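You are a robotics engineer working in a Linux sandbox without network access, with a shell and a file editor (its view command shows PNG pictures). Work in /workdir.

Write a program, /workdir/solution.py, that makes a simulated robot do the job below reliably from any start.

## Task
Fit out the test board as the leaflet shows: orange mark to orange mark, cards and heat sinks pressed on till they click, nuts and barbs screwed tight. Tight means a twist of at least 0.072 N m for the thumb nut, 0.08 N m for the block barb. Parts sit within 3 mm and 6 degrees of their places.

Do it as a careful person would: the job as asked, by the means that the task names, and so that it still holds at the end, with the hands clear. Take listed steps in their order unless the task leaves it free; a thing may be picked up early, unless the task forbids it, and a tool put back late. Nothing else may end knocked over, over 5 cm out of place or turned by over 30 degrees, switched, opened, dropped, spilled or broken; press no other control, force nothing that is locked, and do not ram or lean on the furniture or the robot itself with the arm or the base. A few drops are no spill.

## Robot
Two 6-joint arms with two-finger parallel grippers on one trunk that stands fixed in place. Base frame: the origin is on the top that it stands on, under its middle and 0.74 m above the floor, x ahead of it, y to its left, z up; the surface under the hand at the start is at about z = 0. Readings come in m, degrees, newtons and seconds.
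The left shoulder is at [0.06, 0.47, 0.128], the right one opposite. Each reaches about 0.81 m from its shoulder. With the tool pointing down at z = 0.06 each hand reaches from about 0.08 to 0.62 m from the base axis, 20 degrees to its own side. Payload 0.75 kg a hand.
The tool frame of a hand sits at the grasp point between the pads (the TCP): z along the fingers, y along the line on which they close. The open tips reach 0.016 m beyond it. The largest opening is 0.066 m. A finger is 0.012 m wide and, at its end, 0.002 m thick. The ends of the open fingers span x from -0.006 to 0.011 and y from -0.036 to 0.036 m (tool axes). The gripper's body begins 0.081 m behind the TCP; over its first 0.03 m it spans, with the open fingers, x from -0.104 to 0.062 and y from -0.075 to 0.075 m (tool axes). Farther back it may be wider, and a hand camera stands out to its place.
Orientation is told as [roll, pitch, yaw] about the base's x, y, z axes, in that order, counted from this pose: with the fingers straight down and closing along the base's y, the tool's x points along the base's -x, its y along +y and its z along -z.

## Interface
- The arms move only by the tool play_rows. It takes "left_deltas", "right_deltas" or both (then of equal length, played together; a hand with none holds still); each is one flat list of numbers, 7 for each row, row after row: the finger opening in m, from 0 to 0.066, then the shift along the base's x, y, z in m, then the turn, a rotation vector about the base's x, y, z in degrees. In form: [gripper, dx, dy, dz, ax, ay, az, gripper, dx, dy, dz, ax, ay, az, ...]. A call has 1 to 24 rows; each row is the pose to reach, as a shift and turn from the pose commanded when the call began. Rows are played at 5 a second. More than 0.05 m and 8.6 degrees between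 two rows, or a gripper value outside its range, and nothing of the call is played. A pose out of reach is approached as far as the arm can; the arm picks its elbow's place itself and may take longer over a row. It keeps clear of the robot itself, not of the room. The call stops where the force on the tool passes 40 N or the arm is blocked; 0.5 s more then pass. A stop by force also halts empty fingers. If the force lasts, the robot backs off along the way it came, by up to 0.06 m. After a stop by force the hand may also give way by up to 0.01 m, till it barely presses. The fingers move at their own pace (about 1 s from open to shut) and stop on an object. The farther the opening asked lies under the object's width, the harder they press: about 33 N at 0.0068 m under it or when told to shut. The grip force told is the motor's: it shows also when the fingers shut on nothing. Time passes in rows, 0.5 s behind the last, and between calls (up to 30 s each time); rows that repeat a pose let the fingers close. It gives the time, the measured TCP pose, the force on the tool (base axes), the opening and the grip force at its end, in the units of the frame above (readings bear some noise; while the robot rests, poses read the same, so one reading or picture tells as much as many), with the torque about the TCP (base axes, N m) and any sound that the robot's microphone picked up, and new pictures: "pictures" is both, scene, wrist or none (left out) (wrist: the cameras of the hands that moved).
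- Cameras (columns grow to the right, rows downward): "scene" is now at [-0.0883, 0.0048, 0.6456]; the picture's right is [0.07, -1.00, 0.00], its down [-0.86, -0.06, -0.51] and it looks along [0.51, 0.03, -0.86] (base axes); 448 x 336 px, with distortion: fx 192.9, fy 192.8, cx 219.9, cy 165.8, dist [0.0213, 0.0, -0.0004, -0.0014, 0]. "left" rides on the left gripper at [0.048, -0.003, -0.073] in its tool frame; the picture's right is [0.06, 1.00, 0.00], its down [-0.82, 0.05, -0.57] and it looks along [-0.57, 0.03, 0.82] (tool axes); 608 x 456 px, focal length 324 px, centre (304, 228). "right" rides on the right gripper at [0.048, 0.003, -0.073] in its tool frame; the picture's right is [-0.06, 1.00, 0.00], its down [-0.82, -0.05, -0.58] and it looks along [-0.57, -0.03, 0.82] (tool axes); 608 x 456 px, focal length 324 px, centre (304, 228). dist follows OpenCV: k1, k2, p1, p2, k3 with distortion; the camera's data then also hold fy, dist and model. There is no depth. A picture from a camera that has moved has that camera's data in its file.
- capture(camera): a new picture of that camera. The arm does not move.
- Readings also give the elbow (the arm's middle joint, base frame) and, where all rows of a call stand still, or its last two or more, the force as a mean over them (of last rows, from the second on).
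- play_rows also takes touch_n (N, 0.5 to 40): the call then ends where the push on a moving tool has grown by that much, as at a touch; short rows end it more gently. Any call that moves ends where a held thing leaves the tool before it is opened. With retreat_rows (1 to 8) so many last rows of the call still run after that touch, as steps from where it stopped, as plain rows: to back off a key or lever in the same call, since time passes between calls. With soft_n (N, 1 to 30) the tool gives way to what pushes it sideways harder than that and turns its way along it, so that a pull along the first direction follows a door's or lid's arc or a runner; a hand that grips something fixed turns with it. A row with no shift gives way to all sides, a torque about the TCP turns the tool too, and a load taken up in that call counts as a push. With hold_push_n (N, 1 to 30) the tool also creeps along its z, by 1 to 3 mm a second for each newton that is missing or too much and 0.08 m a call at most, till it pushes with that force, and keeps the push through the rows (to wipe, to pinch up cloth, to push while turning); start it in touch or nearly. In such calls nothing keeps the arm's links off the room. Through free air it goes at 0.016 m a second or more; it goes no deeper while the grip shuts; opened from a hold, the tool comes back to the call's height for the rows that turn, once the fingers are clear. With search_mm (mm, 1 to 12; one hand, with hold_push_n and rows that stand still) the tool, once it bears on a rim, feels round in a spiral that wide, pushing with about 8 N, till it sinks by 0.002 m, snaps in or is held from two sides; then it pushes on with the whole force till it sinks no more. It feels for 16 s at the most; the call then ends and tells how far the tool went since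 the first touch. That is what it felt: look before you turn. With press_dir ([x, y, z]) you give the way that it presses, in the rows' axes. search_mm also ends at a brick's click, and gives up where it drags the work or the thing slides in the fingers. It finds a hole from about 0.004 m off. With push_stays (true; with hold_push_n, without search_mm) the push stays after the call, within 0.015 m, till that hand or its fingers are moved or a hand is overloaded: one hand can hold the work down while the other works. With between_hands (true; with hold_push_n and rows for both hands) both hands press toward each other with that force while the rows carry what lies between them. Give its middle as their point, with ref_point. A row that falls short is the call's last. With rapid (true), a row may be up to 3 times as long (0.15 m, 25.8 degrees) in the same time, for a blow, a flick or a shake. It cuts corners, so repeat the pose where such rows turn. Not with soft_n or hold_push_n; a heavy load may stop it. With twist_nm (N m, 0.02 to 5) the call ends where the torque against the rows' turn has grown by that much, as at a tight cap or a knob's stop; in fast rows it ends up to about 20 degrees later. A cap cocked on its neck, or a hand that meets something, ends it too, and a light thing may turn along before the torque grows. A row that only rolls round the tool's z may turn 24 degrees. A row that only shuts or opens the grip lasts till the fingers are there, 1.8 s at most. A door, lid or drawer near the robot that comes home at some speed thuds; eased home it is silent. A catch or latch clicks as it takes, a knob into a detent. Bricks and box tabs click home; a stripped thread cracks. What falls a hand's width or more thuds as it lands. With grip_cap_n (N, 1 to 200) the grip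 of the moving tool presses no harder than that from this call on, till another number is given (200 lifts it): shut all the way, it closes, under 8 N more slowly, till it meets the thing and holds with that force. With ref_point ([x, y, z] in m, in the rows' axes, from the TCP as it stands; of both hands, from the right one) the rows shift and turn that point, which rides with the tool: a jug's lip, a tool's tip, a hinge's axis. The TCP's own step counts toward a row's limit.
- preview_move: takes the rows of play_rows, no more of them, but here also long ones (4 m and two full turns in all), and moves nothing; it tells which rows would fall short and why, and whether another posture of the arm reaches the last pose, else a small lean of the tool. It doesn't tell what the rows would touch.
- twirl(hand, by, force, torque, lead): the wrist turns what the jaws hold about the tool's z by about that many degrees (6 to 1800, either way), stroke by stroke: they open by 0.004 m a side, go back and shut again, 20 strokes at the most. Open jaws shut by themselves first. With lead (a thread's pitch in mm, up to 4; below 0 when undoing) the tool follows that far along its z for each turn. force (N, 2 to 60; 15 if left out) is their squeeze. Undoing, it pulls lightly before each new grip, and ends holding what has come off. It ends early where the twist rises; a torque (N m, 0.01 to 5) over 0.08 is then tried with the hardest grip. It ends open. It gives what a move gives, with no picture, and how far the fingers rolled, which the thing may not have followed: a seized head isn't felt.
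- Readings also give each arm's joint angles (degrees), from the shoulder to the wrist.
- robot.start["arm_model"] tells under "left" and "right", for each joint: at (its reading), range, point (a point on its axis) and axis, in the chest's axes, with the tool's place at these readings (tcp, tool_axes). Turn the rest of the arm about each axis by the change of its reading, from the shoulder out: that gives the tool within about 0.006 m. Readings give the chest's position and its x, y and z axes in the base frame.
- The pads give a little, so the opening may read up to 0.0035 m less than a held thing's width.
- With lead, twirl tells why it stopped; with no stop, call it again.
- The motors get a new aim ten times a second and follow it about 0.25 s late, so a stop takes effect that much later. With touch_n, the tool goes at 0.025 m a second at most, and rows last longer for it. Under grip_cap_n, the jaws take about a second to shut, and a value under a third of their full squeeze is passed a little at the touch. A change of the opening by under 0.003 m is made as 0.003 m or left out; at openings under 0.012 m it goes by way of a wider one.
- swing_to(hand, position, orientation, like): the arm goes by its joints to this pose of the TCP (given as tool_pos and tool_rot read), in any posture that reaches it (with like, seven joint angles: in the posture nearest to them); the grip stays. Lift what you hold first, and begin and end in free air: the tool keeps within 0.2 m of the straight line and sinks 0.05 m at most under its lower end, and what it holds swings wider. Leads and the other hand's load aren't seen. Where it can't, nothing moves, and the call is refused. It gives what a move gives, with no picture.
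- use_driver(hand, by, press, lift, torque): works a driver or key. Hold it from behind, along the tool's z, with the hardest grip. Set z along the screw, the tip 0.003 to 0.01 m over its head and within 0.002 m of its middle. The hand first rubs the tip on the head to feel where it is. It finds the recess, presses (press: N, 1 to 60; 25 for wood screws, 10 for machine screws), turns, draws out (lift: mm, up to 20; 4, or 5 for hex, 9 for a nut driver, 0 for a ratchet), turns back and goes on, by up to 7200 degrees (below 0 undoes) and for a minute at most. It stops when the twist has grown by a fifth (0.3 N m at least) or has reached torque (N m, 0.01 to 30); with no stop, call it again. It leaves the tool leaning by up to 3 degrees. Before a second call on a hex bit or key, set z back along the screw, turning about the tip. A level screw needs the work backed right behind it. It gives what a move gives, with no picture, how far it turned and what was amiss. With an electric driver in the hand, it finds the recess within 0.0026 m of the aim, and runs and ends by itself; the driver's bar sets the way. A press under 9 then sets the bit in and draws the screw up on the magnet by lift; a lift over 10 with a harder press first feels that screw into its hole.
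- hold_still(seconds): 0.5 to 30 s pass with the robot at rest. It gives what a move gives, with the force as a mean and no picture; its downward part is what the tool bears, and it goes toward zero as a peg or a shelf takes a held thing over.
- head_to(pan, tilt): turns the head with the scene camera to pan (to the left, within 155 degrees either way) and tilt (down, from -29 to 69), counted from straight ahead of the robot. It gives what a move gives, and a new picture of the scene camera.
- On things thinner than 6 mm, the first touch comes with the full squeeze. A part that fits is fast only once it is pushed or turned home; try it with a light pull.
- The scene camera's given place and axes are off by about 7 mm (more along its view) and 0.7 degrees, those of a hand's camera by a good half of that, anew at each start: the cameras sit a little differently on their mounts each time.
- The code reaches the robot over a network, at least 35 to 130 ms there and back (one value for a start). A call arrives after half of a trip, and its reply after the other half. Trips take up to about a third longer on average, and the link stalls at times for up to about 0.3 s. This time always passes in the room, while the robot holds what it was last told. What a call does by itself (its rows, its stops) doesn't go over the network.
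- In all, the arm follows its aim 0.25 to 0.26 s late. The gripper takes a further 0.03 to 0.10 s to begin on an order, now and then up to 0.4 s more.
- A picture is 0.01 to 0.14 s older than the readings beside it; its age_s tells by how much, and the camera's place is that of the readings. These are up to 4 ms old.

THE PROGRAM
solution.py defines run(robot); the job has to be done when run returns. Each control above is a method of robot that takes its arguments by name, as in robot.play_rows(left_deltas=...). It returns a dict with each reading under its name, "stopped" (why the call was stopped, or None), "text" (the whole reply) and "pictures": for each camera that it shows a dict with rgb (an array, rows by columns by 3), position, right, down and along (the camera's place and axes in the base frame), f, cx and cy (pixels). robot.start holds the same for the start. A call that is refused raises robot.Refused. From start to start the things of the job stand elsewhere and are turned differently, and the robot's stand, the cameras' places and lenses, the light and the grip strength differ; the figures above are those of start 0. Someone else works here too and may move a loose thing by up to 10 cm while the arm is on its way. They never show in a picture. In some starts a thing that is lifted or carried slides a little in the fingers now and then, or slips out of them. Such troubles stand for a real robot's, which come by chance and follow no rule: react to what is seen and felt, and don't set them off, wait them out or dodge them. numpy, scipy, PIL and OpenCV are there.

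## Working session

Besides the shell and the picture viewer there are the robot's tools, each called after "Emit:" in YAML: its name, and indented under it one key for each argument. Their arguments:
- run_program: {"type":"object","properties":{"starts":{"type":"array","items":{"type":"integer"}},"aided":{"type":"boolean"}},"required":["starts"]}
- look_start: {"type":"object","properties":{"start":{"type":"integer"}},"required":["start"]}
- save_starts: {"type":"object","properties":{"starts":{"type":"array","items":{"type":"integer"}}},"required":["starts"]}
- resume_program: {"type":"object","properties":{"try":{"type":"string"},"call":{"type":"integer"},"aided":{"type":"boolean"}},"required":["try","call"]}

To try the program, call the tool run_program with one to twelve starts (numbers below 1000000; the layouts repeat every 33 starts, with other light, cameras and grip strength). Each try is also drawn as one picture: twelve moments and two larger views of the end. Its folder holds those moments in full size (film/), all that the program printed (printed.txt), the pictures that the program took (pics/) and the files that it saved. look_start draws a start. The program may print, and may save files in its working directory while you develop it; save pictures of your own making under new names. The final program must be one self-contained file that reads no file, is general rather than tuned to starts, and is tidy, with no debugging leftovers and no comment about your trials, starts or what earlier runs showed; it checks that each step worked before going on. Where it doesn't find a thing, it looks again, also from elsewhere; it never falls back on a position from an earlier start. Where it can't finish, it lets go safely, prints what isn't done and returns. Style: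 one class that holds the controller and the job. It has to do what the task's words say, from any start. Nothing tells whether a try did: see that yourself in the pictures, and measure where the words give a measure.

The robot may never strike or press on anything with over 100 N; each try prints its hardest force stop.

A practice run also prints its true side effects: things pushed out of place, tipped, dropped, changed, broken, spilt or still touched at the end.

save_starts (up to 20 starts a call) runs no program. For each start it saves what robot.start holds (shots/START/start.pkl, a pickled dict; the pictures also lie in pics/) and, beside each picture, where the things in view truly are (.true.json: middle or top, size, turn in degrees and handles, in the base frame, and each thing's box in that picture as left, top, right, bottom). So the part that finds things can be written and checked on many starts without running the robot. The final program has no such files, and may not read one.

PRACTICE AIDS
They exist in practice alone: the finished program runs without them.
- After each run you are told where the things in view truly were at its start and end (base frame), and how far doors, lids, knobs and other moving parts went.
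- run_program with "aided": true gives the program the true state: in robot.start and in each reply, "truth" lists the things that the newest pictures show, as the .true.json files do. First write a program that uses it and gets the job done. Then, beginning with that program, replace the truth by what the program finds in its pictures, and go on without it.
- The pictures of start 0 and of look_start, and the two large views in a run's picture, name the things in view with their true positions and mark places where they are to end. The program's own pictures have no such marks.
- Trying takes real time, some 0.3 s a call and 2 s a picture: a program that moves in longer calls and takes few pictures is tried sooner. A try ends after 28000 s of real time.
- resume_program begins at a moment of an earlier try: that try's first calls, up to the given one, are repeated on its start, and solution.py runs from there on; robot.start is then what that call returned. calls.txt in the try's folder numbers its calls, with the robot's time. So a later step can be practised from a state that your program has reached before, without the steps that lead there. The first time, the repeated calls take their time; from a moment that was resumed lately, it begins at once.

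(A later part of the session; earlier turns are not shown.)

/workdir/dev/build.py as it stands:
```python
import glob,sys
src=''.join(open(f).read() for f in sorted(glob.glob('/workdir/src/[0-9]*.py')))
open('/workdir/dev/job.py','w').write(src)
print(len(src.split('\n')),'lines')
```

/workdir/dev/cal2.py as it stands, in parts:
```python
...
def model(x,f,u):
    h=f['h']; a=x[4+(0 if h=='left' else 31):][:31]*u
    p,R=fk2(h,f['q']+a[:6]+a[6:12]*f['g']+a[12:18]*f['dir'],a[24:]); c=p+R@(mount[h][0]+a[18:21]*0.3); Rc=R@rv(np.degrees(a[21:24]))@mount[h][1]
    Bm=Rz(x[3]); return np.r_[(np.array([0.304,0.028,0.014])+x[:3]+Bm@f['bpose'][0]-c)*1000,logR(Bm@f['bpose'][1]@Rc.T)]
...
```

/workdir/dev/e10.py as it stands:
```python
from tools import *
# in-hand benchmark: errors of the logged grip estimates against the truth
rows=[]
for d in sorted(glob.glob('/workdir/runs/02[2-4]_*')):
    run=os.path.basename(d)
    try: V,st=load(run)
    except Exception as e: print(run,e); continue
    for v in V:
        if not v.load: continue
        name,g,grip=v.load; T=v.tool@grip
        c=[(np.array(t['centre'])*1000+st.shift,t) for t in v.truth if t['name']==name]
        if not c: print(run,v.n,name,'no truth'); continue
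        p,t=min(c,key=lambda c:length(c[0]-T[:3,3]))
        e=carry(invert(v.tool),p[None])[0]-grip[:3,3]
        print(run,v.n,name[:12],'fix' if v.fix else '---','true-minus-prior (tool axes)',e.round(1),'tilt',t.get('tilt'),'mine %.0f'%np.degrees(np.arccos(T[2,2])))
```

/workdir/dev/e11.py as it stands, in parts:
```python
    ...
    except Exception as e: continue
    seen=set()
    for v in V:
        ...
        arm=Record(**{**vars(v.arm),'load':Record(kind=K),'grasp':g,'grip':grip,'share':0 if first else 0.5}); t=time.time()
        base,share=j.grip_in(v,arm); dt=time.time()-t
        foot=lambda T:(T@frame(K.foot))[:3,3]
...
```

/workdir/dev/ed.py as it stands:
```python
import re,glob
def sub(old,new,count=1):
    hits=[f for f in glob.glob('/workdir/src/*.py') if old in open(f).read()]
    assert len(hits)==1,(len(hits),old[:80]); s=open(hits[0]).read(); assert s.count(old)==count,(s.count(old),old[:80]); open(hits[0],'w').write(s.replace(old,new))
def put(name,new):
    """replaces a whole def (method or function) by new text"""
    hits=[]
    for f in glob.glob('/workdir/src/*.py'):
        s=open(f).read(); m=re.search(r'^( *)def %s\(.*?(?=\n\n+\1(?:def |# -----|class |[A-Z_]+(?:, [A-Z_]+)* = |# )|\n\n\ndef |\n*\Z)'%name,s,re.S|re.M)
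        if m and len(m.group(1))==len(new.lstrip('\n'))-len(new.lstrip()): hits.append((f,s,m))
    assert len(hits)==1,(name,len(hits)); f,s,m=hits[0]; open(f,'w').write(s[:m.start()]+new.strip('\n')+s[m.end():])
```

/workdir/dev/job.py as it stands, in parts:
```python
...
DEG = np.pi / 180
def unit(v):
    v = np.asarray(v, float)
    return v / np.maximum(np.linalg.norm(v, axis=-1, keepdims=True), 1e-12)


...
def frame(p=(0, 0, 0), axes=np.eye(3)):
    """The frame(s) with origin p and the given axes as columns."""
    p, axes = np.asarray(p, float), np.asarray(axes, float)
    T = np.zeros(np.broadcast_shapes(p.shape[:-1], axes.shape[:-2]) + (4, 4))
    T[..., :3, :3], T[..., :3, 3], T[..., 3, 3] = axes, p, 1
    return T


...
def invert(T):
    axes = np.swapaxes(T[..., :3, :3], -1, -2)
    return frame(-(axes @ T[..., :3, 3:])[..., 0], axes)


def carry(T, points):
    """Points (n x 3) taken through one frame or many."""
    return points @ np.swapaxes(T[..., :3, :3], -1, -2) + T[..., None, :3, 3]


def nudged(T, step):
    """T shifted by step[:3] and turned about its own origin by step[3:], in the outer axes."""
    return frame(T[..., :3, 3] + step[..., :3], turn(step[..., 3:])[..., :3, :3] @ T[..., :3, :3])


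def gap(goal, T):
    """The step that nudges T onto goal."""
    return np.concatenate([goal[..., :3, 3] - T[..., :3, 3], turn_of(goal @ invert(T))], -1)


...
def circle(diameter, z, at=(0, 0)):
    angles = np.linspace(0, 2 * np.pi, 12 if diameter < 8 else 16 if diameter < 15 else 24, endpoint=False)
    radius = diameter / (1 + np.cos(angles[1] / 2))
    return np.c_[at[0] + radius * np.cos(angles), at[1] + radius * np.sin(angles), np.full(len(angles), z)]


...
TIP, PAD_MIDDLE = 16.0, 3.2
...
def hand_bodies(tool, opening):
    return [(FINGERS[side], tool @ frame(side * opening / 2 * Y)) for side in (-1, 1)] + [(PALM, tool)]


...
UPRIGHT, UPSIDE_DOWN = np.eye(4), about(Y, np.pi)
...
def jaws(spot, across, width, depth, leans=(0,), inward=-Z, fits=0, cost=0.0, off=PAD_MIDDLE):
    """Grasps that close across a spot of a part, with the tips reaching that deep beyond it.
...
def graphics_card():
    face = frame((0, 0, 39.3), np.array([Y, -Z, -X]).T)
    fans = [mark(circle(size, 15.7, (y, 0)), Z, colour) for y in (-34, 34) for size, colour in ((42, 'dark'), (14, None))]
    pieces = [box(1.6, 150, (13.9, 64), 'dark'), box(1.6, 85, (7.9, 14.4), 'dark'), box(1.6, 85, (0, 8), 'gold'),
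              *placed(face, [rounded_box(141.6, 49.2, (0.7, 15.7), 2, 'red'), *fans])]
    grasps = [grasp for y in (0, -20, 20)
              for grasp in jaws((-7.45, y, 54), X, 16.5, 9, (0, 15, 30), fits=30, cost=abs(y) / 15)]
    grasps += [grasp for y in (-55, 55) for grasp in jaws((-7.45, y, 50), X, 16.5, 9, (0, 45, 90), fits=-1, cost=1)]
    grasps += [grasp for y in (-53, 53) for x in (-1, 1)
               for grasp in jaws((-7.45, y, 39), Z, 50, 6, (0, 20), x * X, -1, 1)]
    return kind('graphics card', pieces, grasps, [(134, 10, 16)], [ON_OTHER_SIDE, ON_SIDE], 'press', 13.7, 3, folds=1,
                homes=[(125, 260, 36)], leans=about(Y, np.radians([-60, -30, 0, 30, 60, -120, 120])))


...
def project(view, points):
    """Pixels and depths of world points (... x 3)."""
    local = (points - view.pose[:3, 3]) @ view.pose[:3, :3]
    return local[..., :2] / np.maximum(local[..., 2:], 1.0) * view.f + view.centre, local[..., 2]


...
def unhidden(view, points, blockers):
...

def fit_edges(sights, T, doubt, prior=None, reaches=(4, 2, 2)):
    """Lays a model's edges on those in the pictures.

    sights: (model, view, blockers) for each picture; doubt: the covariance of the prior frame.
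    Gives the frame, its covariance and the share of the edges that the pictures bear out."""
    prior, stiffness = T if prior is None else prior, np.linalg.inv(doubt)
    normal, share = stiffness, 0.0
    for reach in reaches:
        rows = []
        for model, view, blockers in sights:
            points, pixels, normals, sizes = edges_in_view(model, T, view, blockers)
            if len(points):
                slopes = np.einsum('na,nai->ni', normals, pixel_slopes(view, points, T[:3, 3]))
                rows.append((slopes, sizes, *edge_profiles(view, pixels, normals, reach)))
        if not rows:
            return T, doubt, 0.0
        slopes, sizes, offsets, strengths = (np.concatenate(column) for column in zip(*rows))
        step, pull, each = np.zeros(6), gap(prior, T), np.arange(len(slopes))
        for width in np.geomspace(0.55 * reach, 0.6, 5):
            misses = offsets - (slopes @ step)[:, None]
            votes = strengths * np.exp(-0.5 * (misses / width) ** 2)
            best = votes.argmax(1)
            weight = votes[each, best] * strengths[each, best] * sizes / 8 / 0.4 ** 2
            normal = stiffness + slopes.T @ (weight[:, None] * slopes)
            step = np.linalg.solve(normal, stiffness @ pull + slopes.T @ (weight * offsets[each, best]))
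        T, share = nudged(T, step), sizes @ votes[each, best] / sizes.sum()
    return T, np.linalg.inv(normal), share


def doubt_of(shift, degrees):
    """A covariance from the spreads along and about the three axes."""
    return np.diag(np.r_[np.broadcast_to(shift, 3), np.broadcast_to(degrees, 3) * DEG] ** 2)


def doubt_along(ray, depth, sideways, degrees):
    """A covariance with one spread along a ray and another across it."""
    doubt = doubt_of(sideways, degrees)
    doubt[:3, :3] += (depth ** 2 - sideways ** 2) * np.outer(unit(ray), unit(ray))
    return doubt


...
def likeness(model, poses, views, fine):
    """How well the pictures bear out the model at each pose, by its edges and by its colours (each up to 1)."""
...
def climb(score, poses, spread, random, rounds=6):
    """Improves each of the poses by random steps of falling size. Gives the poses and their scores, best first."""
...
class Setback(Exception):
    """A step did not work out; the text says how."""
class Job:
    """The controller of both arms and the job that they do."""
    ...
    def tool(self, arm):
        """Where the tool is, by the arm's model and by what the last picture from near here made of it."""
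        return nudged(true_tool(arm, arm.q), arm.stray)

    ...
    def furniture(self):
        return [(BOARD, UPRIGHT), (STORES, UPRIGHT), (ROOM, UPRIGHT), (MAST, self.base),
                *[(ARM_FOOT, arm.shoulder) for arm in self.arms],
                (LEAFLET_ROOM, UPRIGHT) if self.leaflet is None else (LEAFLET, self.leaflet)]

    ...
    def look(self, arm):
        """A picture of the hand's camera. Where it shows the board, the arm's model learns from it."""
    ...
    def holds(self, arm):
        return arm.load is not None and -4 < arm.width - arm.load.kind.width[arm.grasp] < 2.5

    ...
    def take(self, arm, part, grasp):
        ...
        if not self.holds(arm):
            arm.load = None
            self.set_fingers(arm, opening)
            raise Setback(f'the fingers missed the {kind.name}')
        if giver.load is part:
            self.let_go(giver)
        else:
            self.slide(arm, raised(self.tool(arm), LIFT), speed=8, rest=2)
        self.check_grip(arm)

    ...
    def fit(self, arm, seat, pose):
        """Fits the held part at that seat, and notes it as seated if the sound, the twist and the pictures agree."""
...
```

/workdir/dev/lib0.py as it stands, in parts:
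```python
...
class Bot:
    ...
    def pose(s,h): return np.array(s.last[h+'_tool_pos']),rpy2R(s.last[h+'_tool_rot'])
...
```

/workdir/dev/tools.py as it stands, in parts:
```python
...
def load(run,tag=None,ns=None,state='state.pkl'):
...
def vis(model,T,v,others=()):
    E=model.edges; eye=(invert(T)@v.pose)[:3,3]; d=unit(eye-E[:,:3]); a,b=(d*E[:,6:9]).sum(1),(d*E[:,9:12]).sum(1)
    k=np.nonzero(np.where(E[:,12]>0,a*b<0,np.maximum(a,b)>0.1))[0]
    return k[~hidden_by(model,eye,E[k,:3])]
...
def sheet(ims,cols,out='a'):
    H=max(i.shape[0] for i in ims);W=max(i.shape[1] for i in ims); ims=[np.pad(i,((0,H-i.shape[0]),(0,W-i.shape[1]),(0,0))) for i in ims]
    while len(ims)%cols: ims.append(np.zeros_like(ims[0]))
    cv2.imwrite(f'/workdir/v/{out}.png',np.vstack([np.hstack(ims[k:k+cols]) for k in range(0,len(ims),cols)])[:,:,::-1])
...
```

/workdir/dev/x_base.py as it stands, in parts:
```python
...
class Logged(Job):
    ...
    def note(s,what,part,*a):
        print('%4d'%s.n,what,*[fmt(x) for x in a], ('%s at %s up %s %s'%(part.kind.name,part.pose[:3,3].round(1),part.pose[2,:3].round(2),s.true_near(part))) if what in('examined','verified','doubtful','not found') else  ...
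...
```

```bash
cd /workdir/dev && cat > g4.py <<'EOF'
from tools import *
# raw and overlaid in-hand pictures: g4.py RUN n...
V,st=load(sys.argv[1],ns=[int(n) for n in sys.argv[2:]]); ims=[]
for v in V:
    K=KIND[v.load[0]]; T=v.tool@v.load[2]
    im=cv2.resize((255*(v.rgb[:,204:404]/255.)**0.7).astype(np.uint8),None,fx=2,fy=2,interpolation=cv2.INTER_CUBIC); ims.append(im.copy())
    P=carry(T,K.model.edges[vis(K.model,T,v),:3]); P=P[unhidden(v,P,v.blockers)]
    for p in (project(v,P)[0]-(204,0))*2+0.5: cv2.circle(im,(int(p[0]*4),int(p[1]*4)),5,(255,0,255),-1,cv2.LINE_AA,2)
    ims.append(im)
sheet(ims,4)
EOF
python3 g4.py 024_start12 33 399; grep -h -i -E "left the|slid|slip" ../runs/02[2-4]*/out.txt | grep -v "slid?" | cut -c1-200 | head; sed -n 94,99p ../runs/024_start4/out.txt | cut -c1-200; python3 e10.py | grep "024_start4 2[0-9][0-9]"
```

```text
     561 play_rows stopped in row 3 (right hand): the held thing left the tool; the commanded pose is now the measured one | stopped: stopped in row 3 (right hand): the held thing left the tool; the c
     16 play_rows stopped in row 8 (left hand): the held thing left the tool; the commanded pose is now the measured one | stopped: stopped in row 8 (left hand): the held thing left the tool; the comm
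Trying again: stopped in row 8 (left hand): the held thing left the tool; the commanded pose is now the measured one.
saved w/at218.pk 218 calls 474 s real 42.4 s cpu, t None
 222 grip [-1.0 0.2 -0.8 | -0.1 3.4 0.3] 0.45 [-2.2 0.8 -2.6 | -1.2 5.0 -0.1]  
 222 slid? [-2.1 -0.0 6.2 | -0.0 -0.2 0.3] 0.67  
 226 dipped [0.8 -1.9 13.3 | 0.2 -0.5 -0.4] [-5.5  4.7  3.8]  
 227   spiral 0 [1.2 -5.4 11.0 | -0.1 -0.5 -0.2] [ 5.3 -7.7  7.3]  
RESULT graphics card own 1 off 2.1 h -2.7 3 s
024_start4 203 graphics card no truth
024_start4 206 graphics card no truth
024_start4 218 graphics car fix true-minus-prior (tool axes) [ 2.6  0.1 -1.1] tilt 30 mine 30
024_start4 222 graphics car fix true-minus-prior (tool axes) [ 5.1 -0.4  6.5] tilt 2 mine 0
024_start4 230 graphics car fix true-minus-prior (tool axes) [ 9.4 -0.3 -0.5] tilt 4 mine 0
024_start4 240 graphics car fix true-minus-prior (tool axes) [13.4 -0.2 -2.2] tilt 8 mine 0
024_start4 247 graphics car fix true-minus-prior (tool axes) [16.8 -1.1 -4. ] tilt 1 mine 0
024_start4 257 graphics car fix true-minus-prior (tool axes) [18.6 -0.3 -5.7] tilt 8 mine 0
024_start4 268 graphics car fix true-minus-prior (tool axes) [18.2 -0.3 -7.3] tilt 1 mine 0
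024_start4 277 graphics car fix true-minus-prior (tool axes) [ 21.3  -0.3 -10.1] tilt 9 mine 0
024_start4 284 graphics car fix true-minus-prior (tool axes) [ 19.3  -0.5 -11. ] tilt 1 mine 0
024_start4 293 graphics car fix true-minus-prior (tool axes) [ 21.8  -1.1 -16. ] tilt 11 mine 0
```

View /workdir/v/a.png

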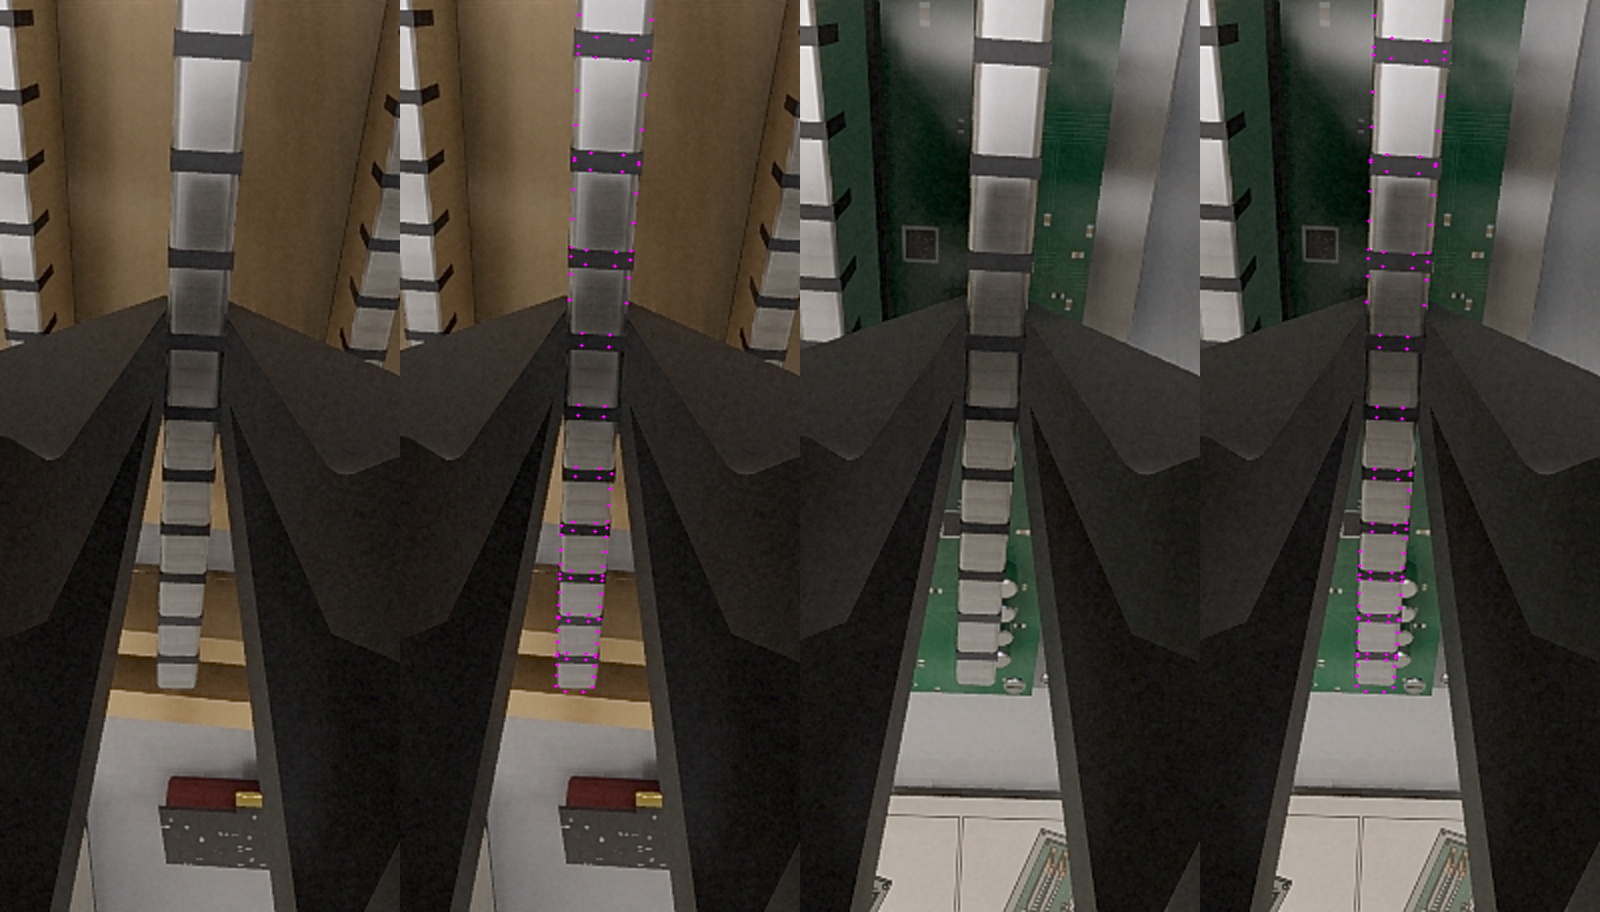

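```bash
cd /workdir/dev && python3 - <<'EOF'
from ed import *
put('check_grip','''
    def check_grip(self, arm, beside=None):
        """Takes a picture, and finds where the part lies in the hand. beside: a picture of it by the other hand."""
        view = self.look(arm)
        if not self.holds(arm):
            raise Setback(f'the {arm.load.kind.name} has slipped out')
        grip, share = self.grip_in(arm, view, beside)
        self.note('grip', arm.load, gap(grip, arm.grip), share, gap(grip, invert(arm.load.kind.grasps[arm.grasp])))
        arm.grip, arm.share = grip, share
''')
put('grip_in','''
    def grip_in(self, arm, own, beside):
        """The held part's frame in the tool's, and how well the pictures bear it out. It may have slid or swung."""
        kind, width, back = arm.load.kind, arm.load.kind.width[arm.grasp], invert(own.tool)
        views = [Record(rgb=view.rgb, f=view.f, centre=view.centre, pose=back @ view.pose,
                        blockers=[(model, back @ T) for model, T in view.blockers + self.furniture()[:1]])
                 for view in (own, beside) if view]
        views[0].blockers[:2] = hand_bodies(UPRIGHT, width)[:2]
        sights = [(kind.model, view, view.blockers) for view in views]

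        def score(poses, fine):
            edges, tints = likeness(kind.model, poses, views, fine)
            return edges + 0.5 * tints

        down, roll = -back[:3, 2] * (1, 0, 1), 12 * (width > 2 * kind.half.min() + 20)
        loose = doubt_of(1.5, 3) if beside else doubt_along(views[0].pose[:3, 3] - arm.grip[:3, 3], 0.25, 0.7, (1, 2, 1))
        doubt = loose if beside or not arm.share else doubt_along(down, 1, 0.3, (1, 2, 1))
        grip, _, share = fit_edges(sights, arm.grip, doubt, reaches=(6, 3, 2, 2))
        spread = np.r_[np.array([1, 0.3, 1]) * (2.5 if beside else 0.7), np.radians([1 + roll, 9, 1 + roll / 4])]
        steps = self.random.normal(size=(4000, 6)) * spread + self.random.normal(1.5, 3, (4000, 1)) * np.r_[down, 0, 0, 0]
        pads = frame((PAD_MIDDLE, 0, TIP - 5))
        poses = nudged(pads, steps) @ invert(pads) @ arm.grip
        poses = climb(score, poses[np.argsort(-score(poses, 0))[:8]], 0.35 * spread, self.random, 5)[0]
        moved, _, better = max((fit_edges(sights, pose, loose, reaches=(6, 3, 2, 2)) for pose in poses[:5]),
                               key=lambda fit: fit[2])
        self.note('  other', None, gap(moved, grip), better, share)
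        return (moved, better) if better > (1.03 if beside else 1.2) * share + 0.02 else (grip, share)
''')
EOF
python3 build.py && cat > e12.py <<'EOF'
from tools import *
j=Job.__new__(Job); j.random=np.random.default_rng(0); j.note=lambda *a:print('   ',[x.round(2) if hasattr(x,'round') else x for x in a[2:]]); ims=[]
for a,b in ((224,227),(262,265),(282,285)):
    (v,w),st=load('022_start12',ns=[a,b]); j.arms=st.arms; j.base=st.base; j.leaflet=st.leaflet
    name,g,grip=v.load; K=KIND[name]; arm=Record(**{**vars(v.arm),'load':Record(kind=K),'grasp':g,'grip':grip,'share':0.5})
    for it in range(3):
        arm.grip,sh=j.grip_in(arm,v,w); gg=gap(arm.grip,invert(K.grasps[g])); print(a,sh,gg[:3],gg[3:]/DEG)
    for u in (v,w):
        im=(255*(u.rgb/255.)**0.7).astype(np.uint8); T=v.tool@arm.grip; P=carry(T,K.model.edges[vis(K.model,T,u),:3]); P=P[unhidden(u,P,u.blockers)]
        for p in project(u,P)[0]: cv2.circle(im,(int(p[0]*4),int(p[1]*4)),4,(255,0,255),-1,cv2.LINE_AA,2)
        ims.append(im)
sheet(ims[:4],2)
EOF
python3 e12.py
```

```text
2246 lines
    [array([0.84, 4.72, 1.58, 0.02, 0.07, 0.01]), np.float64(0.35), np.float64(0.39)]
224 0.38579390702790556 [-0.36 -1.35  1.54] [ 6.25 13.83  4.02]
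    [array([-0.94,  1.65,  2.61,  0.22, -0.01,  0.04]), np.float64(0.23), np.float64(0.39)]
224 0.3883704590594162 [-0.49 -1.79  2.54] [ 8.22 14.04  4.55]
    [array([-0.94,  0.9 , -2.75,  0.41, -0.13,  0.03]), np.float64(0.39), np.float64(0.38)]
224 0.38418015758599855 [-0.47 -1.8   2.57] [ 8.28 14.1   4.58]
    [array([ 1.6 ,  2.8 , -8.21,  0.06, -0.11, -0.02]), np.float64(0.27), np.float64(0.47)]
262 0.4695113111863171 [ 0.1   0.41 -3.83] [-0.61 10.87  1.47]
    [array([-0.36,  1.62,  6.49,  0.12,  0.08,  0.03]), np.float64(0.32), np.float64(0.47)]
262 0.4706098824491803 [ 0.09  0.41 -3.83] [-0.63 10.86  1.46]
    [array([-0.51, -0.51,  1.65,  0.09, -0.03,  0.01]), np.float64(0.37), np.float64(0.47)]
262 0.4722691923877222 [ 0.1   0.41 -3.82] [-0.61 10.87  1.47]
    [array([ 0.44, -0.09, 14.28,  0.33,  0.16,  0.06]), np.float64(0.34), np.float64(0.44)]
282 0.44426945971868903 [-0.06  0.17 -3.33] [-0.87 10.7   1.38]
    [array([-0.01,  1.91,  9.29,  0.25,  0.12,  0.05]), np.float64(0.37), np.float64(0.44)]
282 0.4361201479688091 [-0.06  0.16 -3.3 ] [-0.86 10.69  1.38]
    [array([-1.23,  2.7 ,  5.89,  0.25, -0.02,  0.03]), np.float64(0.33), np.float64(0.44)]
282 0.4398426330035806 [-0.06  0.16 -3.3 ] [-0.84 10.69  1.39]
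```

View /workdir/v/a.png

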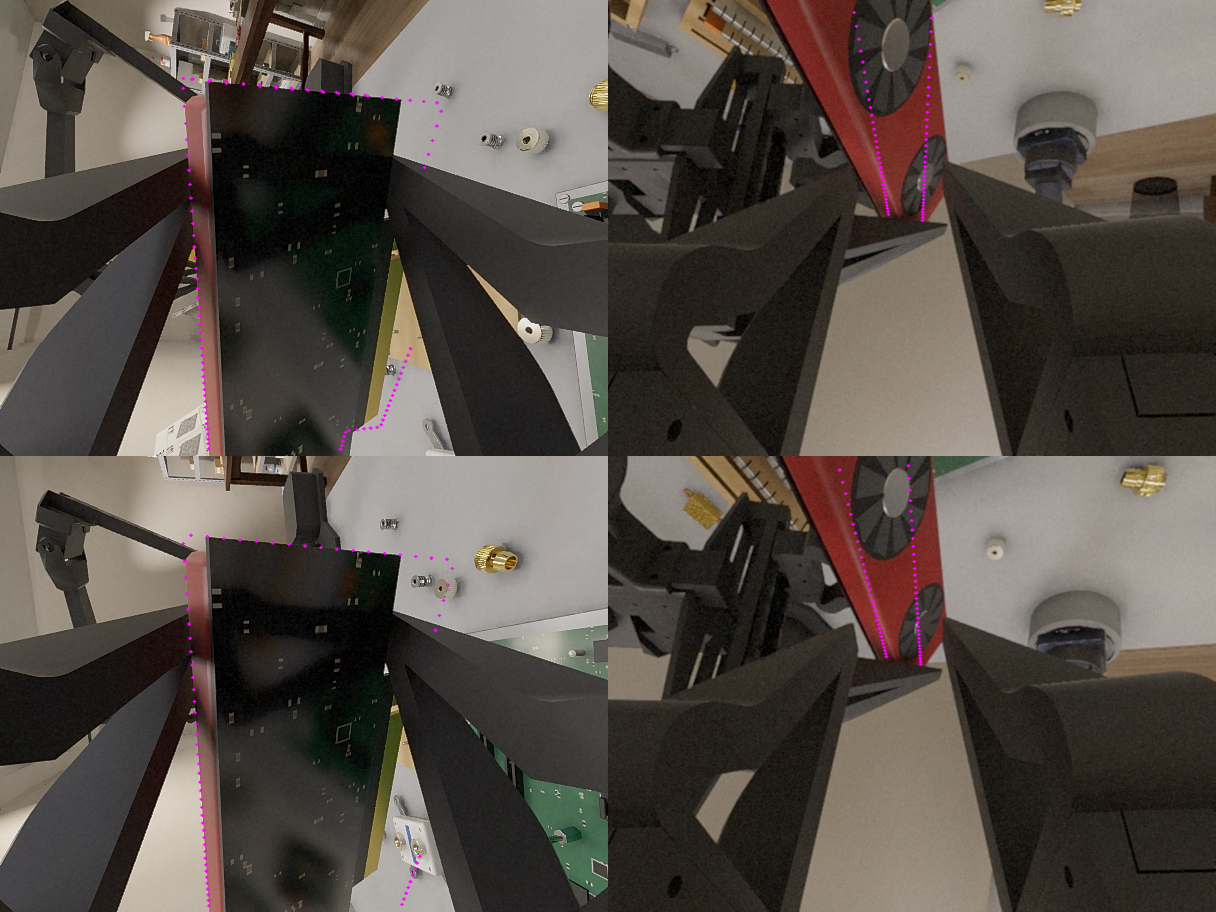

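```bash
cd /workdir/dev && cat > e13.py <<'EOF'
from tools import *
R=np.random.default_rng(0); ims=[]
for ns in ((221,),(224,227),(282,285)):
    V,st=load('022_start12',ns=ns); v=V[0]; name,g,grip=v.load; K=KIND[name]; back=invert(v.tool); nom=invert(K.grasps[g])
    views=[Record(rgb=u.rgb,f=u.f,centre=u.centre,pose=back@u.pose,blockers=[(m,back@T) for m,T in u.blockers]) for u in V]
    def score(P,f): e,t=likeness(K.model,P,views,f); return e+0.5*t
    pads=frame((PAD_MIDDLE,0,TIP-5)); spread=np.r_[3,3,5,np.radians([25,12,8])]
    P=nudged(pads,R.normal(size=(100000,6))*spread)@invert(pads)@nom
    P,s=climb(score,P[np.argsort(-score(P,0))[:30]],0.2*spread,R,8)
    fits=[fit_edges([(K.model,u,u.blockers) for u in views],p,doubt_of(1.5,3),reaches=(6,3,2,2)) for p in P[:10]]
    T,_,sh=max(fits,key=lambda f:f[2]); gg=gap(T@invert(nom)@pads,pads); print(ns,s[:3],sh,gg[:3],gg[3:]/DEG,v.width, 'nominal score',score(grip[None],1))
    for u in views:
        im=(255*(u.rgb/255.)**0.7).astype(np.uint8); P=carry(T,K.model.edges[vis(K.model,T,u),:3]); P=P[unhidden(u,P,u.blockers)]
        for p in project(u,P)[0]: cv2.circle(im,(int(p[0]*4),int(p[1]*4)),4,(255,0,255),-1,cv2.LINE_AA,2)
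        ims.append(im)
sheet(ims[:4],2)
EOF
python3 e13.py
```

```text
(221,) [0.87 0.87 0.86] 0.5097356313281917 [-0.16 -1.7  -2.53] [25.3  -0.47  7.46] 48.800000000000004 nominal score [0.61]
(224, 227) [0.76 0.75 0.75] 0.4695321862351286 [ 0.62 -1.3  -7.4 ] [32.48  4.69  9.92] 48.099999999999994 nominal score [0.18]
(282, 285) [0.81 0.8  0.77] 0.4192147389453877 [ 1.31 -0.49 -8.96] [31.58  6.31  9.61] 48.0 nominal score [0.45]
```

View /workdir/v/a.png

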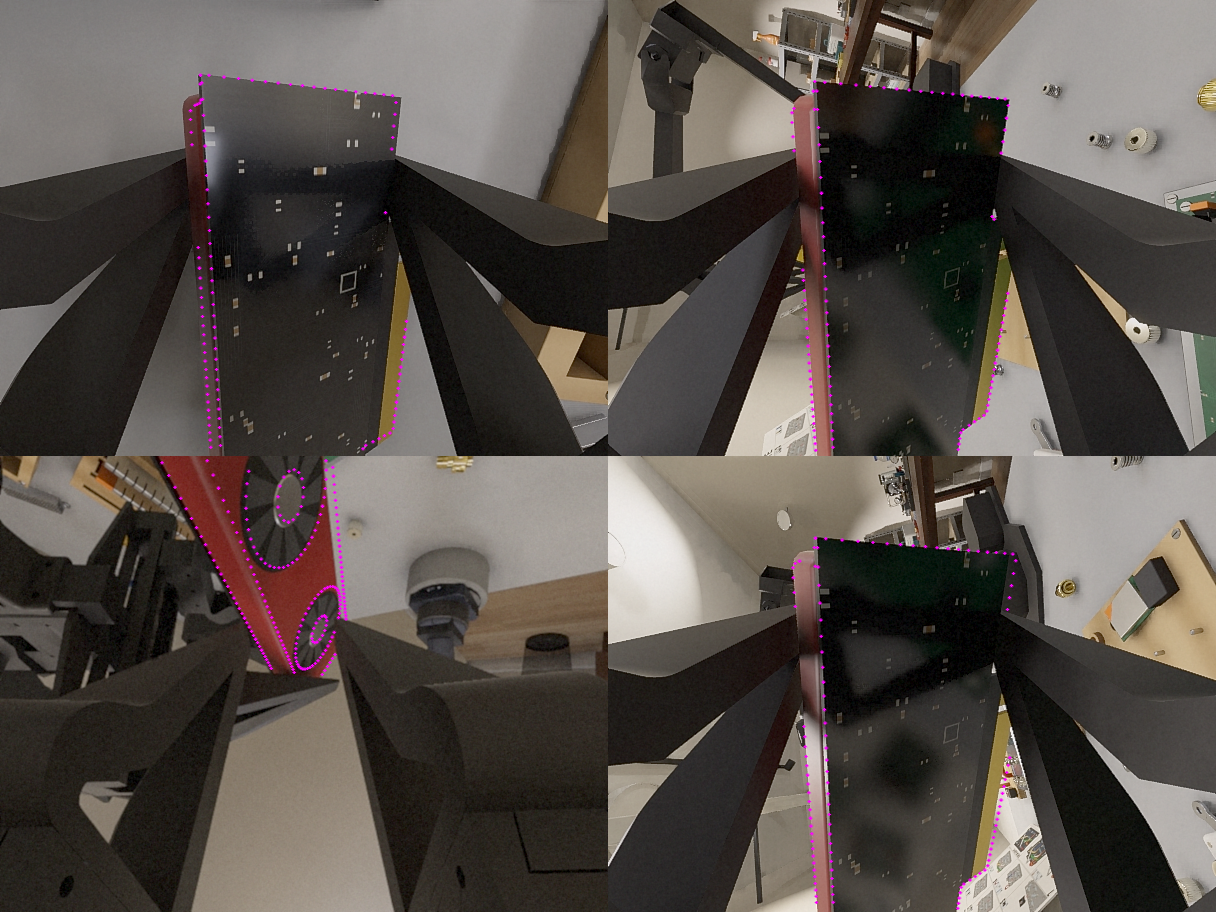

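```bash
cd /workdir/dev && python3 - <<'EOF'
from ed import *
put('grip_in','''
    def grip_in(self, arm, own, beside):
        """The held part's frame in the tool's, and how well the pictures bear it out. It may have slid or swung."""
        kind, width, back = arm.load.kind, arm.load.kind.width[arm.grasp], invert(own.tool)
        views = [Record(rgb=view.rgb, f=view.f, centre=view.centre, pose=back @ view.pose,
                        blockers=[(model, back @ T) for model, T in view.blockers + self.furniture()[:1]])
                 for view in (own, beside) if view]
        views[0].blockers[:2] = hand_bodies(UPRIGHT, width)[:2]

        def score(poses, fine):
            edges, tints = likeness(kind.model, poses, views, fine)
            return edges + 0.5 * tints

        def fitted(start, doubt):
            grip, _, share = fit_edges([(kind.model, view, view.blockers) for view in views], start, doubt)
            return Record(grip=grip, share=share, value=share + score(grip[None], 1)[0])

        down, roll = -back[:3, 2] * (1, 0, 1), 18 * (not kind.fits[arm.grasp] and kind.radius > 50)
        loose = doubt_of(1.5, 3) if beside else doubt_along(views[0].pose[:3, 3] - arm.grip[:3, 3], 0.25, 0.7, (1, 2, 1))
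        stayed = fitted(arm.grip, loose if beside or not arm.share else doubt_along(down, 1, 0.3, (1, 2, 1)))
        spread = np.r_[np.array([1, 0.3, 1]) * (2.5 if beside or roll else 0.7), np.radians([1 + roll, 9, 1 + roll / 4])]
        draws = self.random.normal(size=(4000 + 1000 * roll, 7))
        pads = frame((PAD_MIDDLE, 0, TIP - 5))
        poses = nudged(pads, draws[:, :6] * spread + (1.5 + 3 * draws[:, 6:]) * np.r_[down, 0, 0, 0]) @ invert(pads) @ arm.grip
        poses = climb(score, poses[np.argsort(-score(poses, 0))[:10]], 0.3 * spread, self.random)[0]
        moved = max((fitted(pose, loose) for pose in poses[:5]), key=lambda fit: fit.value)
        self.note('  other', None, gap(moved.grip, stayed.grip), moved.value, stayed.value)
        best = moved if moved.value > stayed.value + (0.03 if beside else 0.15) else stayed
        return best.grip, best.share
''')
sub("def fit_edges(sights, T, doubt, prior=None, reaches=(4, 2, 2)):","def fit_edges(sights, T, doubt, prior=None, reaches=(6, 3, 2, 2)):")
sub("""    grasps += [grasp for y in (-53, 53) for x in (-1, 1)
               for grasp in jaws((-7.45, y, 39), Z, 50, 6, (0, 20), x * X, -1, 1)]""","""    grasps += [grasp for y in (-1, 1) for x in (-1, 1) for aslant in (-0.15, 0, 0.3, 0.6)
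               for grasp in jaws((-7.45, 56 * y, 39), Z, 50, 5, (0,), unit((x, -aslant * y, 0)), -1, 1 + abs(aslant))]""")
EOF
python3 build.py; grep -n "fit_edges(" ../src/*.py | cut -c1-170; sed -i 's/j.grip_in(v,arm)/j.grip_in(arm,v,None)/g; s/    seen=set()$/    seen=set(); j.arms=st.arms; j.base=st.base; j.leaflet=st.leaflet/' e11.py; python3 e12.py; python3 e11.py | grep -v "022_start12 2" | cut -c1-140 | awk 'NR%2==0'
```

```text
2248 lines
../src/35_fit.py:57:def fit_edges(sights, T, doubt, prior=None, reaches=(6, 3, 2, 2)):
../src/60_robot.py:373:        fits = [fit_edges(sights, frame(dz * Z), doubt_of((0.6, 0.6, 3), (0.2, 0.2, 1)), UPRIGHT, (6, 3, 2))
../src/70_find.py:116:            pose, _, share = fit_edges(sights, start, doubt, reaches=reaches)
../src/80_handle.py:32:        seen, _, share = fit_edges(self.sights_of(part, [view]), part.seen, doubt, reaches=(6, 3, 2, 2))
../src/80_handle.py:80:            grip, _, share = fit_edges([(kind.model, view, view.blockers) for view in views], start, doubt)
../src/85_fit.py:100:        fits = [fit_edges(sights, raised(pose, height), doubt_of((1, 1, 2), 3 if kind.folds else 1), reaches=(6, 3, 2, 2))
    [array([0.11, 3.24, 0.71, 0.05, 0.02, 0.01]), np.float64(0.84), np.float64(0.79)]
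224 0.31813332610929174 [ 5.32  1.89 -8.56] [9.49 3.74 4.01]
    [array([ 0.01,  0.  , -0.01, -0.  ,  0.  ,  0.  ]), np.float64(0.84), np.float64(0.85)]
224 0.3183945494639276 [ 5.32  1.89 -8.56] [9.5  3.73 4.01]
    [array([ 0.56,  1.51, -0.36,  0.02,  0.02, -0.  ]), np.float64(0.93), np.float64(0.85)]
224 0.37118095302768317 [ 5.87  3.4  -8.9 ] [10.47  4.92  3.69]
    [array([ 0.86, -0.15, 12.35,  0.17,  0.19,  0.05]), np.float64(0.81), np.float64(0.97)]
262 0.4695113111863171 [  5.67   0.41 -14.65] [-0.46 -0.6   1.52]
    [array([-1.77,  2.34,  5.83,  0.27, -0.09,  0.03]), np.float64(0.95), np.float64(0.97)]
262 0.4706098824491803 [  5.67   0.41 -14.65] [-0.48 -0.61  1.52]
    [array([-0.04, -0.01, -0.04, -0.01, -0.  , -0.  ]), np.float64(0.96), np.float64(0.97)]
262 0.4722691923877222 [  5.67   0.41 -14.64] [-0.46 -0.6   1.52]
    [array([ 0.89, -0.97, 14.5 ,  0.3 ,  0.2 ,  0.08]), np.float64(0.95), np.float64(0.84)]
282 0.2881350024455597 [ 6.41 -0.8   0.36] [16.86 10.72  5.71]
    [array([-0.19,  0.19, -0.34, -0.01, -0.01, -0.  ]), np.float64(0.97), np.float64(0.95)]
282 0.28932165597308845 [ 6.39 -0.79  0.37] [16.8  10.69  5.71]
    [array([-0.57,  1.49, -0.22, -0.04, -0.02, -0.02]), np.float64(0.98), np.float64(0.96)]
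282 0.2870140674916813 [ 6.35 -0.73  0.33] [16.63 10.61  5.68]
022_start0 164 processor share 0.54 moved [ 0.2 -0.1 -0.6] [-1.  0. -0.] 0.1/0 1.0/3 0.2/0 1.1/5 0.13s
022_start0 193 water block share 0.43 moved [ 0.1  0.  -0.1] [0. 0. 0.] 0.0/0 11.8/27 2.3/9 12.1/34 0.16s
022_start0 235 mounting spr share 0.64 moved [ 0.5 -0.  -1. ] [-0.  0.  0.] 0.5/0 1.0/0 2.2/7 4.6/26 0.11s
022_start0 464 thumb nut share 0.57 moved [-0.7  0.1  1.2] [-0.  0. -0.] 0.1/0 0.4/0 0.5/2 4.4/16 0.11s
022_start0 490 thumb nut share 0.50 moved [-0.7  0.1  0.3] [ 1. -2. -0.] 0.3/0 1.0/7 0.5/0 1.7/11 0.11s
022_start1 118 processor share 0.50 moved [ 0.3 -0.1 -0.7] [-0. -0. -0.] 0.1/0 2.6/3 1.2/4 2.4/9 0.13s
022_start1 157 water block share 0.46 moved [-0.1  0.  -0.1] [ 1. -0.  0.] 0.1/0 4.5/3 2.1/7 3.8/19 0.15s
022_start1 204 thumb nut share 0.52 moved [0.1 0.1 0.2] [-0.  0.  0.] 0.2/0 0.7/1 0.6/0 0.8/0 0.11s
022_start1 234 block barb share 0.45 moved [-0.6 -0.1  0.4] [ 0. -2.  0.] 1.1/5 1.2/5 1.4/5 0.9/4 0.12s
022_start1 262 narrow heat  share 0.68 moved [-0.1  0.   0.1] [-0.  0. -0.] 0.0/0 0.1/0 0.0/0 0.0/0 0.14s
022_start12 120 memory stick share 0.44 moved [ 0.5  0.1 -1.1] [0. 1. 0.] 2.4/1 14.0/16 10.4/19 9.9/22 0.11s
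022_start12 168 memory stick share 0.45 moved [-0.2  0.2 -0.1] [ 0. -0.  0.] 0.9/0 2.5/2 2.3/2 1.1/1 0.11s
022_start20 154 long heat si share 0.34 moved [-0.8 -0.5  2.1] [2. 6. 1.] 2.7/5 2.9/5 0.2/2 2.3/5 0.21s
022_start20 196 memory stick share 0.43 moved [ 0.8  0.1 -0.2] [0. 1. 0.] 0.9/1 1.2/1 0.5/0 1.6/2 0.11s
022_start4 168 long heat si share 0.35 moved [-0.2 -0.1  1. ] [ 2. -1.  0.] 0.2/0 2.6/6 2.0/6 2.2/6 0.16s
022_start4 210 square heat  share 0.78 moved [-0.1  0.   0.3] [-0. -0. -0.] 2.4/16 1.9/18 2.7/16 0.1/0 0.23s
022_start4 232 square heat  share 0.63 moved [-0.8 -0.   0. ] [0. 0. 0.] 0.0/0 0.0/0 0.0/0 0.1/0 0.20s
022_start4 279 narrow heat  share 0.60 moved [ 1.4 -1.3 -4.1] [0. 6. 0.] 0.7/0 0.4/0 0.7/0 0.3/0 0.13s
022_start4 301 narrow heat  share 0.61 moved [-0.7 -0.   0.1] [-0.  0.  0.] 0.1/0 0.0/0 0.1/0 0.2/1 0.15s
022_start4 311 narrow heat  share 0.46 moved [ 0.  -0.  -0.1] [ 0. -0. -0.] 0.1/0 0.5/0 0.5/3 3.6/11 0.14s
022_start4 442 graphics car share 0.71 moved [-0.4 -0.2 -0.5] [ 0.  1. -0.] 0.4/0 10.8/5 1.7/1 1.3/1 0.10s
022_start7 116 processor share 0.51 moved [ 0.3 -0.2 -0.5] [-2.  2. -0.] 0.2/1 1.3/5 0.2/1 1.2/6 0.13s
022_start7 148 water block share 0.44 moved [ 0.1 -0.  -0.1] [-0. -0.  0.] 0.0/0 14.4/27 1.8/8 4.5/20 0.16s
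022_start7 191 block barb share 0.53 moved [0.  0.  0.5] [0. 0. 0.] 0.1/0 0.5/0 0.1/0 0.1/0 0.13s
022_start7 214 block barb share 0.53 moved [ 1.1  0.  -0.1] [0. 1. 0.] 0.4/0 0.9/1 1.1/1 0.2/0 0.13s
022_start7 237 block barb share 0.41 moved [ 0.8 -0.  -0.5] [-0. -1.  0.] 1.1/0 3.7/2 1.6/4 3.1/17 0.13s
024_start0 17 long heat si share 0.42 moved [ 1.3 -0.1  0.1] [-1. -1. -0.] 0.5/2 0.5/1 0.8/1 2.8/7 0.16s
024_start0 25 long heat si share 0.49 moved [ 0. -0. -0.] [0. 0. 0.] 0.0/0 0.0/0 0.4/1 0.2/0 0.17s
024_start1 23 water block share 0.47 moved [-0.   0.  -0.1] [-0. -0.  0.] 0.0/0 14.0/25 2.0/7 4.0/19 0.15s
024_start1 112 mounting spr share 0.44 moved [-0.2 -0.1  0. ] [1. 0. 0.] 0.1/0 1.2/1 0.5/1 3.9/16 0.11s
024_start1 122 mounting spr share 0.48 moved [-0.4 -0.1  1. ] [-0.  0.  0.] 0.1/0 2.0/3 0.8/3 4.6/18 0.11s
024_start1 220 thumb nut share 0.54 moved [-0.3 -0.  -0. ] [-2. -1.  0.] 0.2/1 1.8/6 0.2/1 0.8/4 0.10s
024_start12 33 memory stick share 0.44 moved [-0.1  0.2 -0.4] [ 0. -0.  0.] 1.1/0 1.3/1 4.6/9 1.3/1 0.11s
024_start12 43 memory stick share 0.40 moved [-1.8 -0.2 -7.3] [ -1. -14.   1.] 1.9/1 4.9/2 8.5/5 10.6/19 0.11s
024_start12 399 memory stick share 0.37 moved [-2.6  0.2 -5.6] [ -1. -19.   1.] 2.3/2 4.7/1 2.5/6 6.4/19 0.10s
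024_start12 507 square heat  share 0.51 moved [-0.1 -0.   0.9] [0. 0. 0.] 0.1/0 0.1/0 0.1/0 0.2/0 0.18s
024_start12 516 square heat  share 0.54 moved [-0. -0.  0.] [-0.  0.  0.] 0.2/0 0.1/0 0.0/0 0.1/1 0.19s
024_start4 19 narrow heat  share 0.52 moved [-0.5 -0.1 -0.3] [ 0.  7. -0.] 0.2/0 0.2/0 0.5/1 1.3/4 0.13s
024_start4 191 graphics car share 0.72 moved [-0.2  0.1  0.8] [ 0. -1.  0.] 0.2/0 0.3/0 2.4/0 23.7/27 0.10s
024_start4 206 graphics car share 0.36 moved [-0.  -0.   0.1] [-1.  0. -0.] 0.1/0 3.4/1 3.4/1 3.4/1 0.18s
024_start4 222 graphics car share 0.65 moved [3.1 0.1 4.7] [-1.  1.  0.] 1.8/2 4.2/2 2.2/2 3.1/1 0.10s
024_start4 423 graphics car share 0.44 moved [ 0.6  0.5 -0.4] [ 1. -0. -0.] 0.2/1 3.1/6 0.1/0 0.5/1 0.15s
024_start4 439 graphics car share 0.63 moved [-1.5  1.4  0.8] [-2.  1. -1.] 0.4/0 0.4/0 2.8/0 0.7/1 0.10s
024_start4 450 graphics car share 0.67 moved [-0.2  0.   0.3] [-0. -0. -0.] 0.1/0 4.2/4 2.9/0 13.3/12 0.10s
024_start7 22 water block share 0.44 moved [ 0.1 -0.  -0.2] [-0. -0. -0.] 0.0/0 15.5/31 1.5/6 4.3/20 0.16s
024_start7 130 mounting spr share 0.42 moved [ 0.1 -0.1  0.3] [ 0. -1. -0.] 0.2/0 0.1/0 0.5/2 5.5/25 0.10s
024_start7 141 mounting spr share 0.37 moved [ 0.   0.  -0.4] [ 0. -1.  0.] 0.7/2 3.0/1 0.7/2 2.9/15 0.10s
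024_start7 222 thumb nut share 0.54 moved [-0.4 -0.1  0.5] [-1.  0.  0.] 0.2/1 0.9/6 0.2/1 1.1/7 0.10s
```

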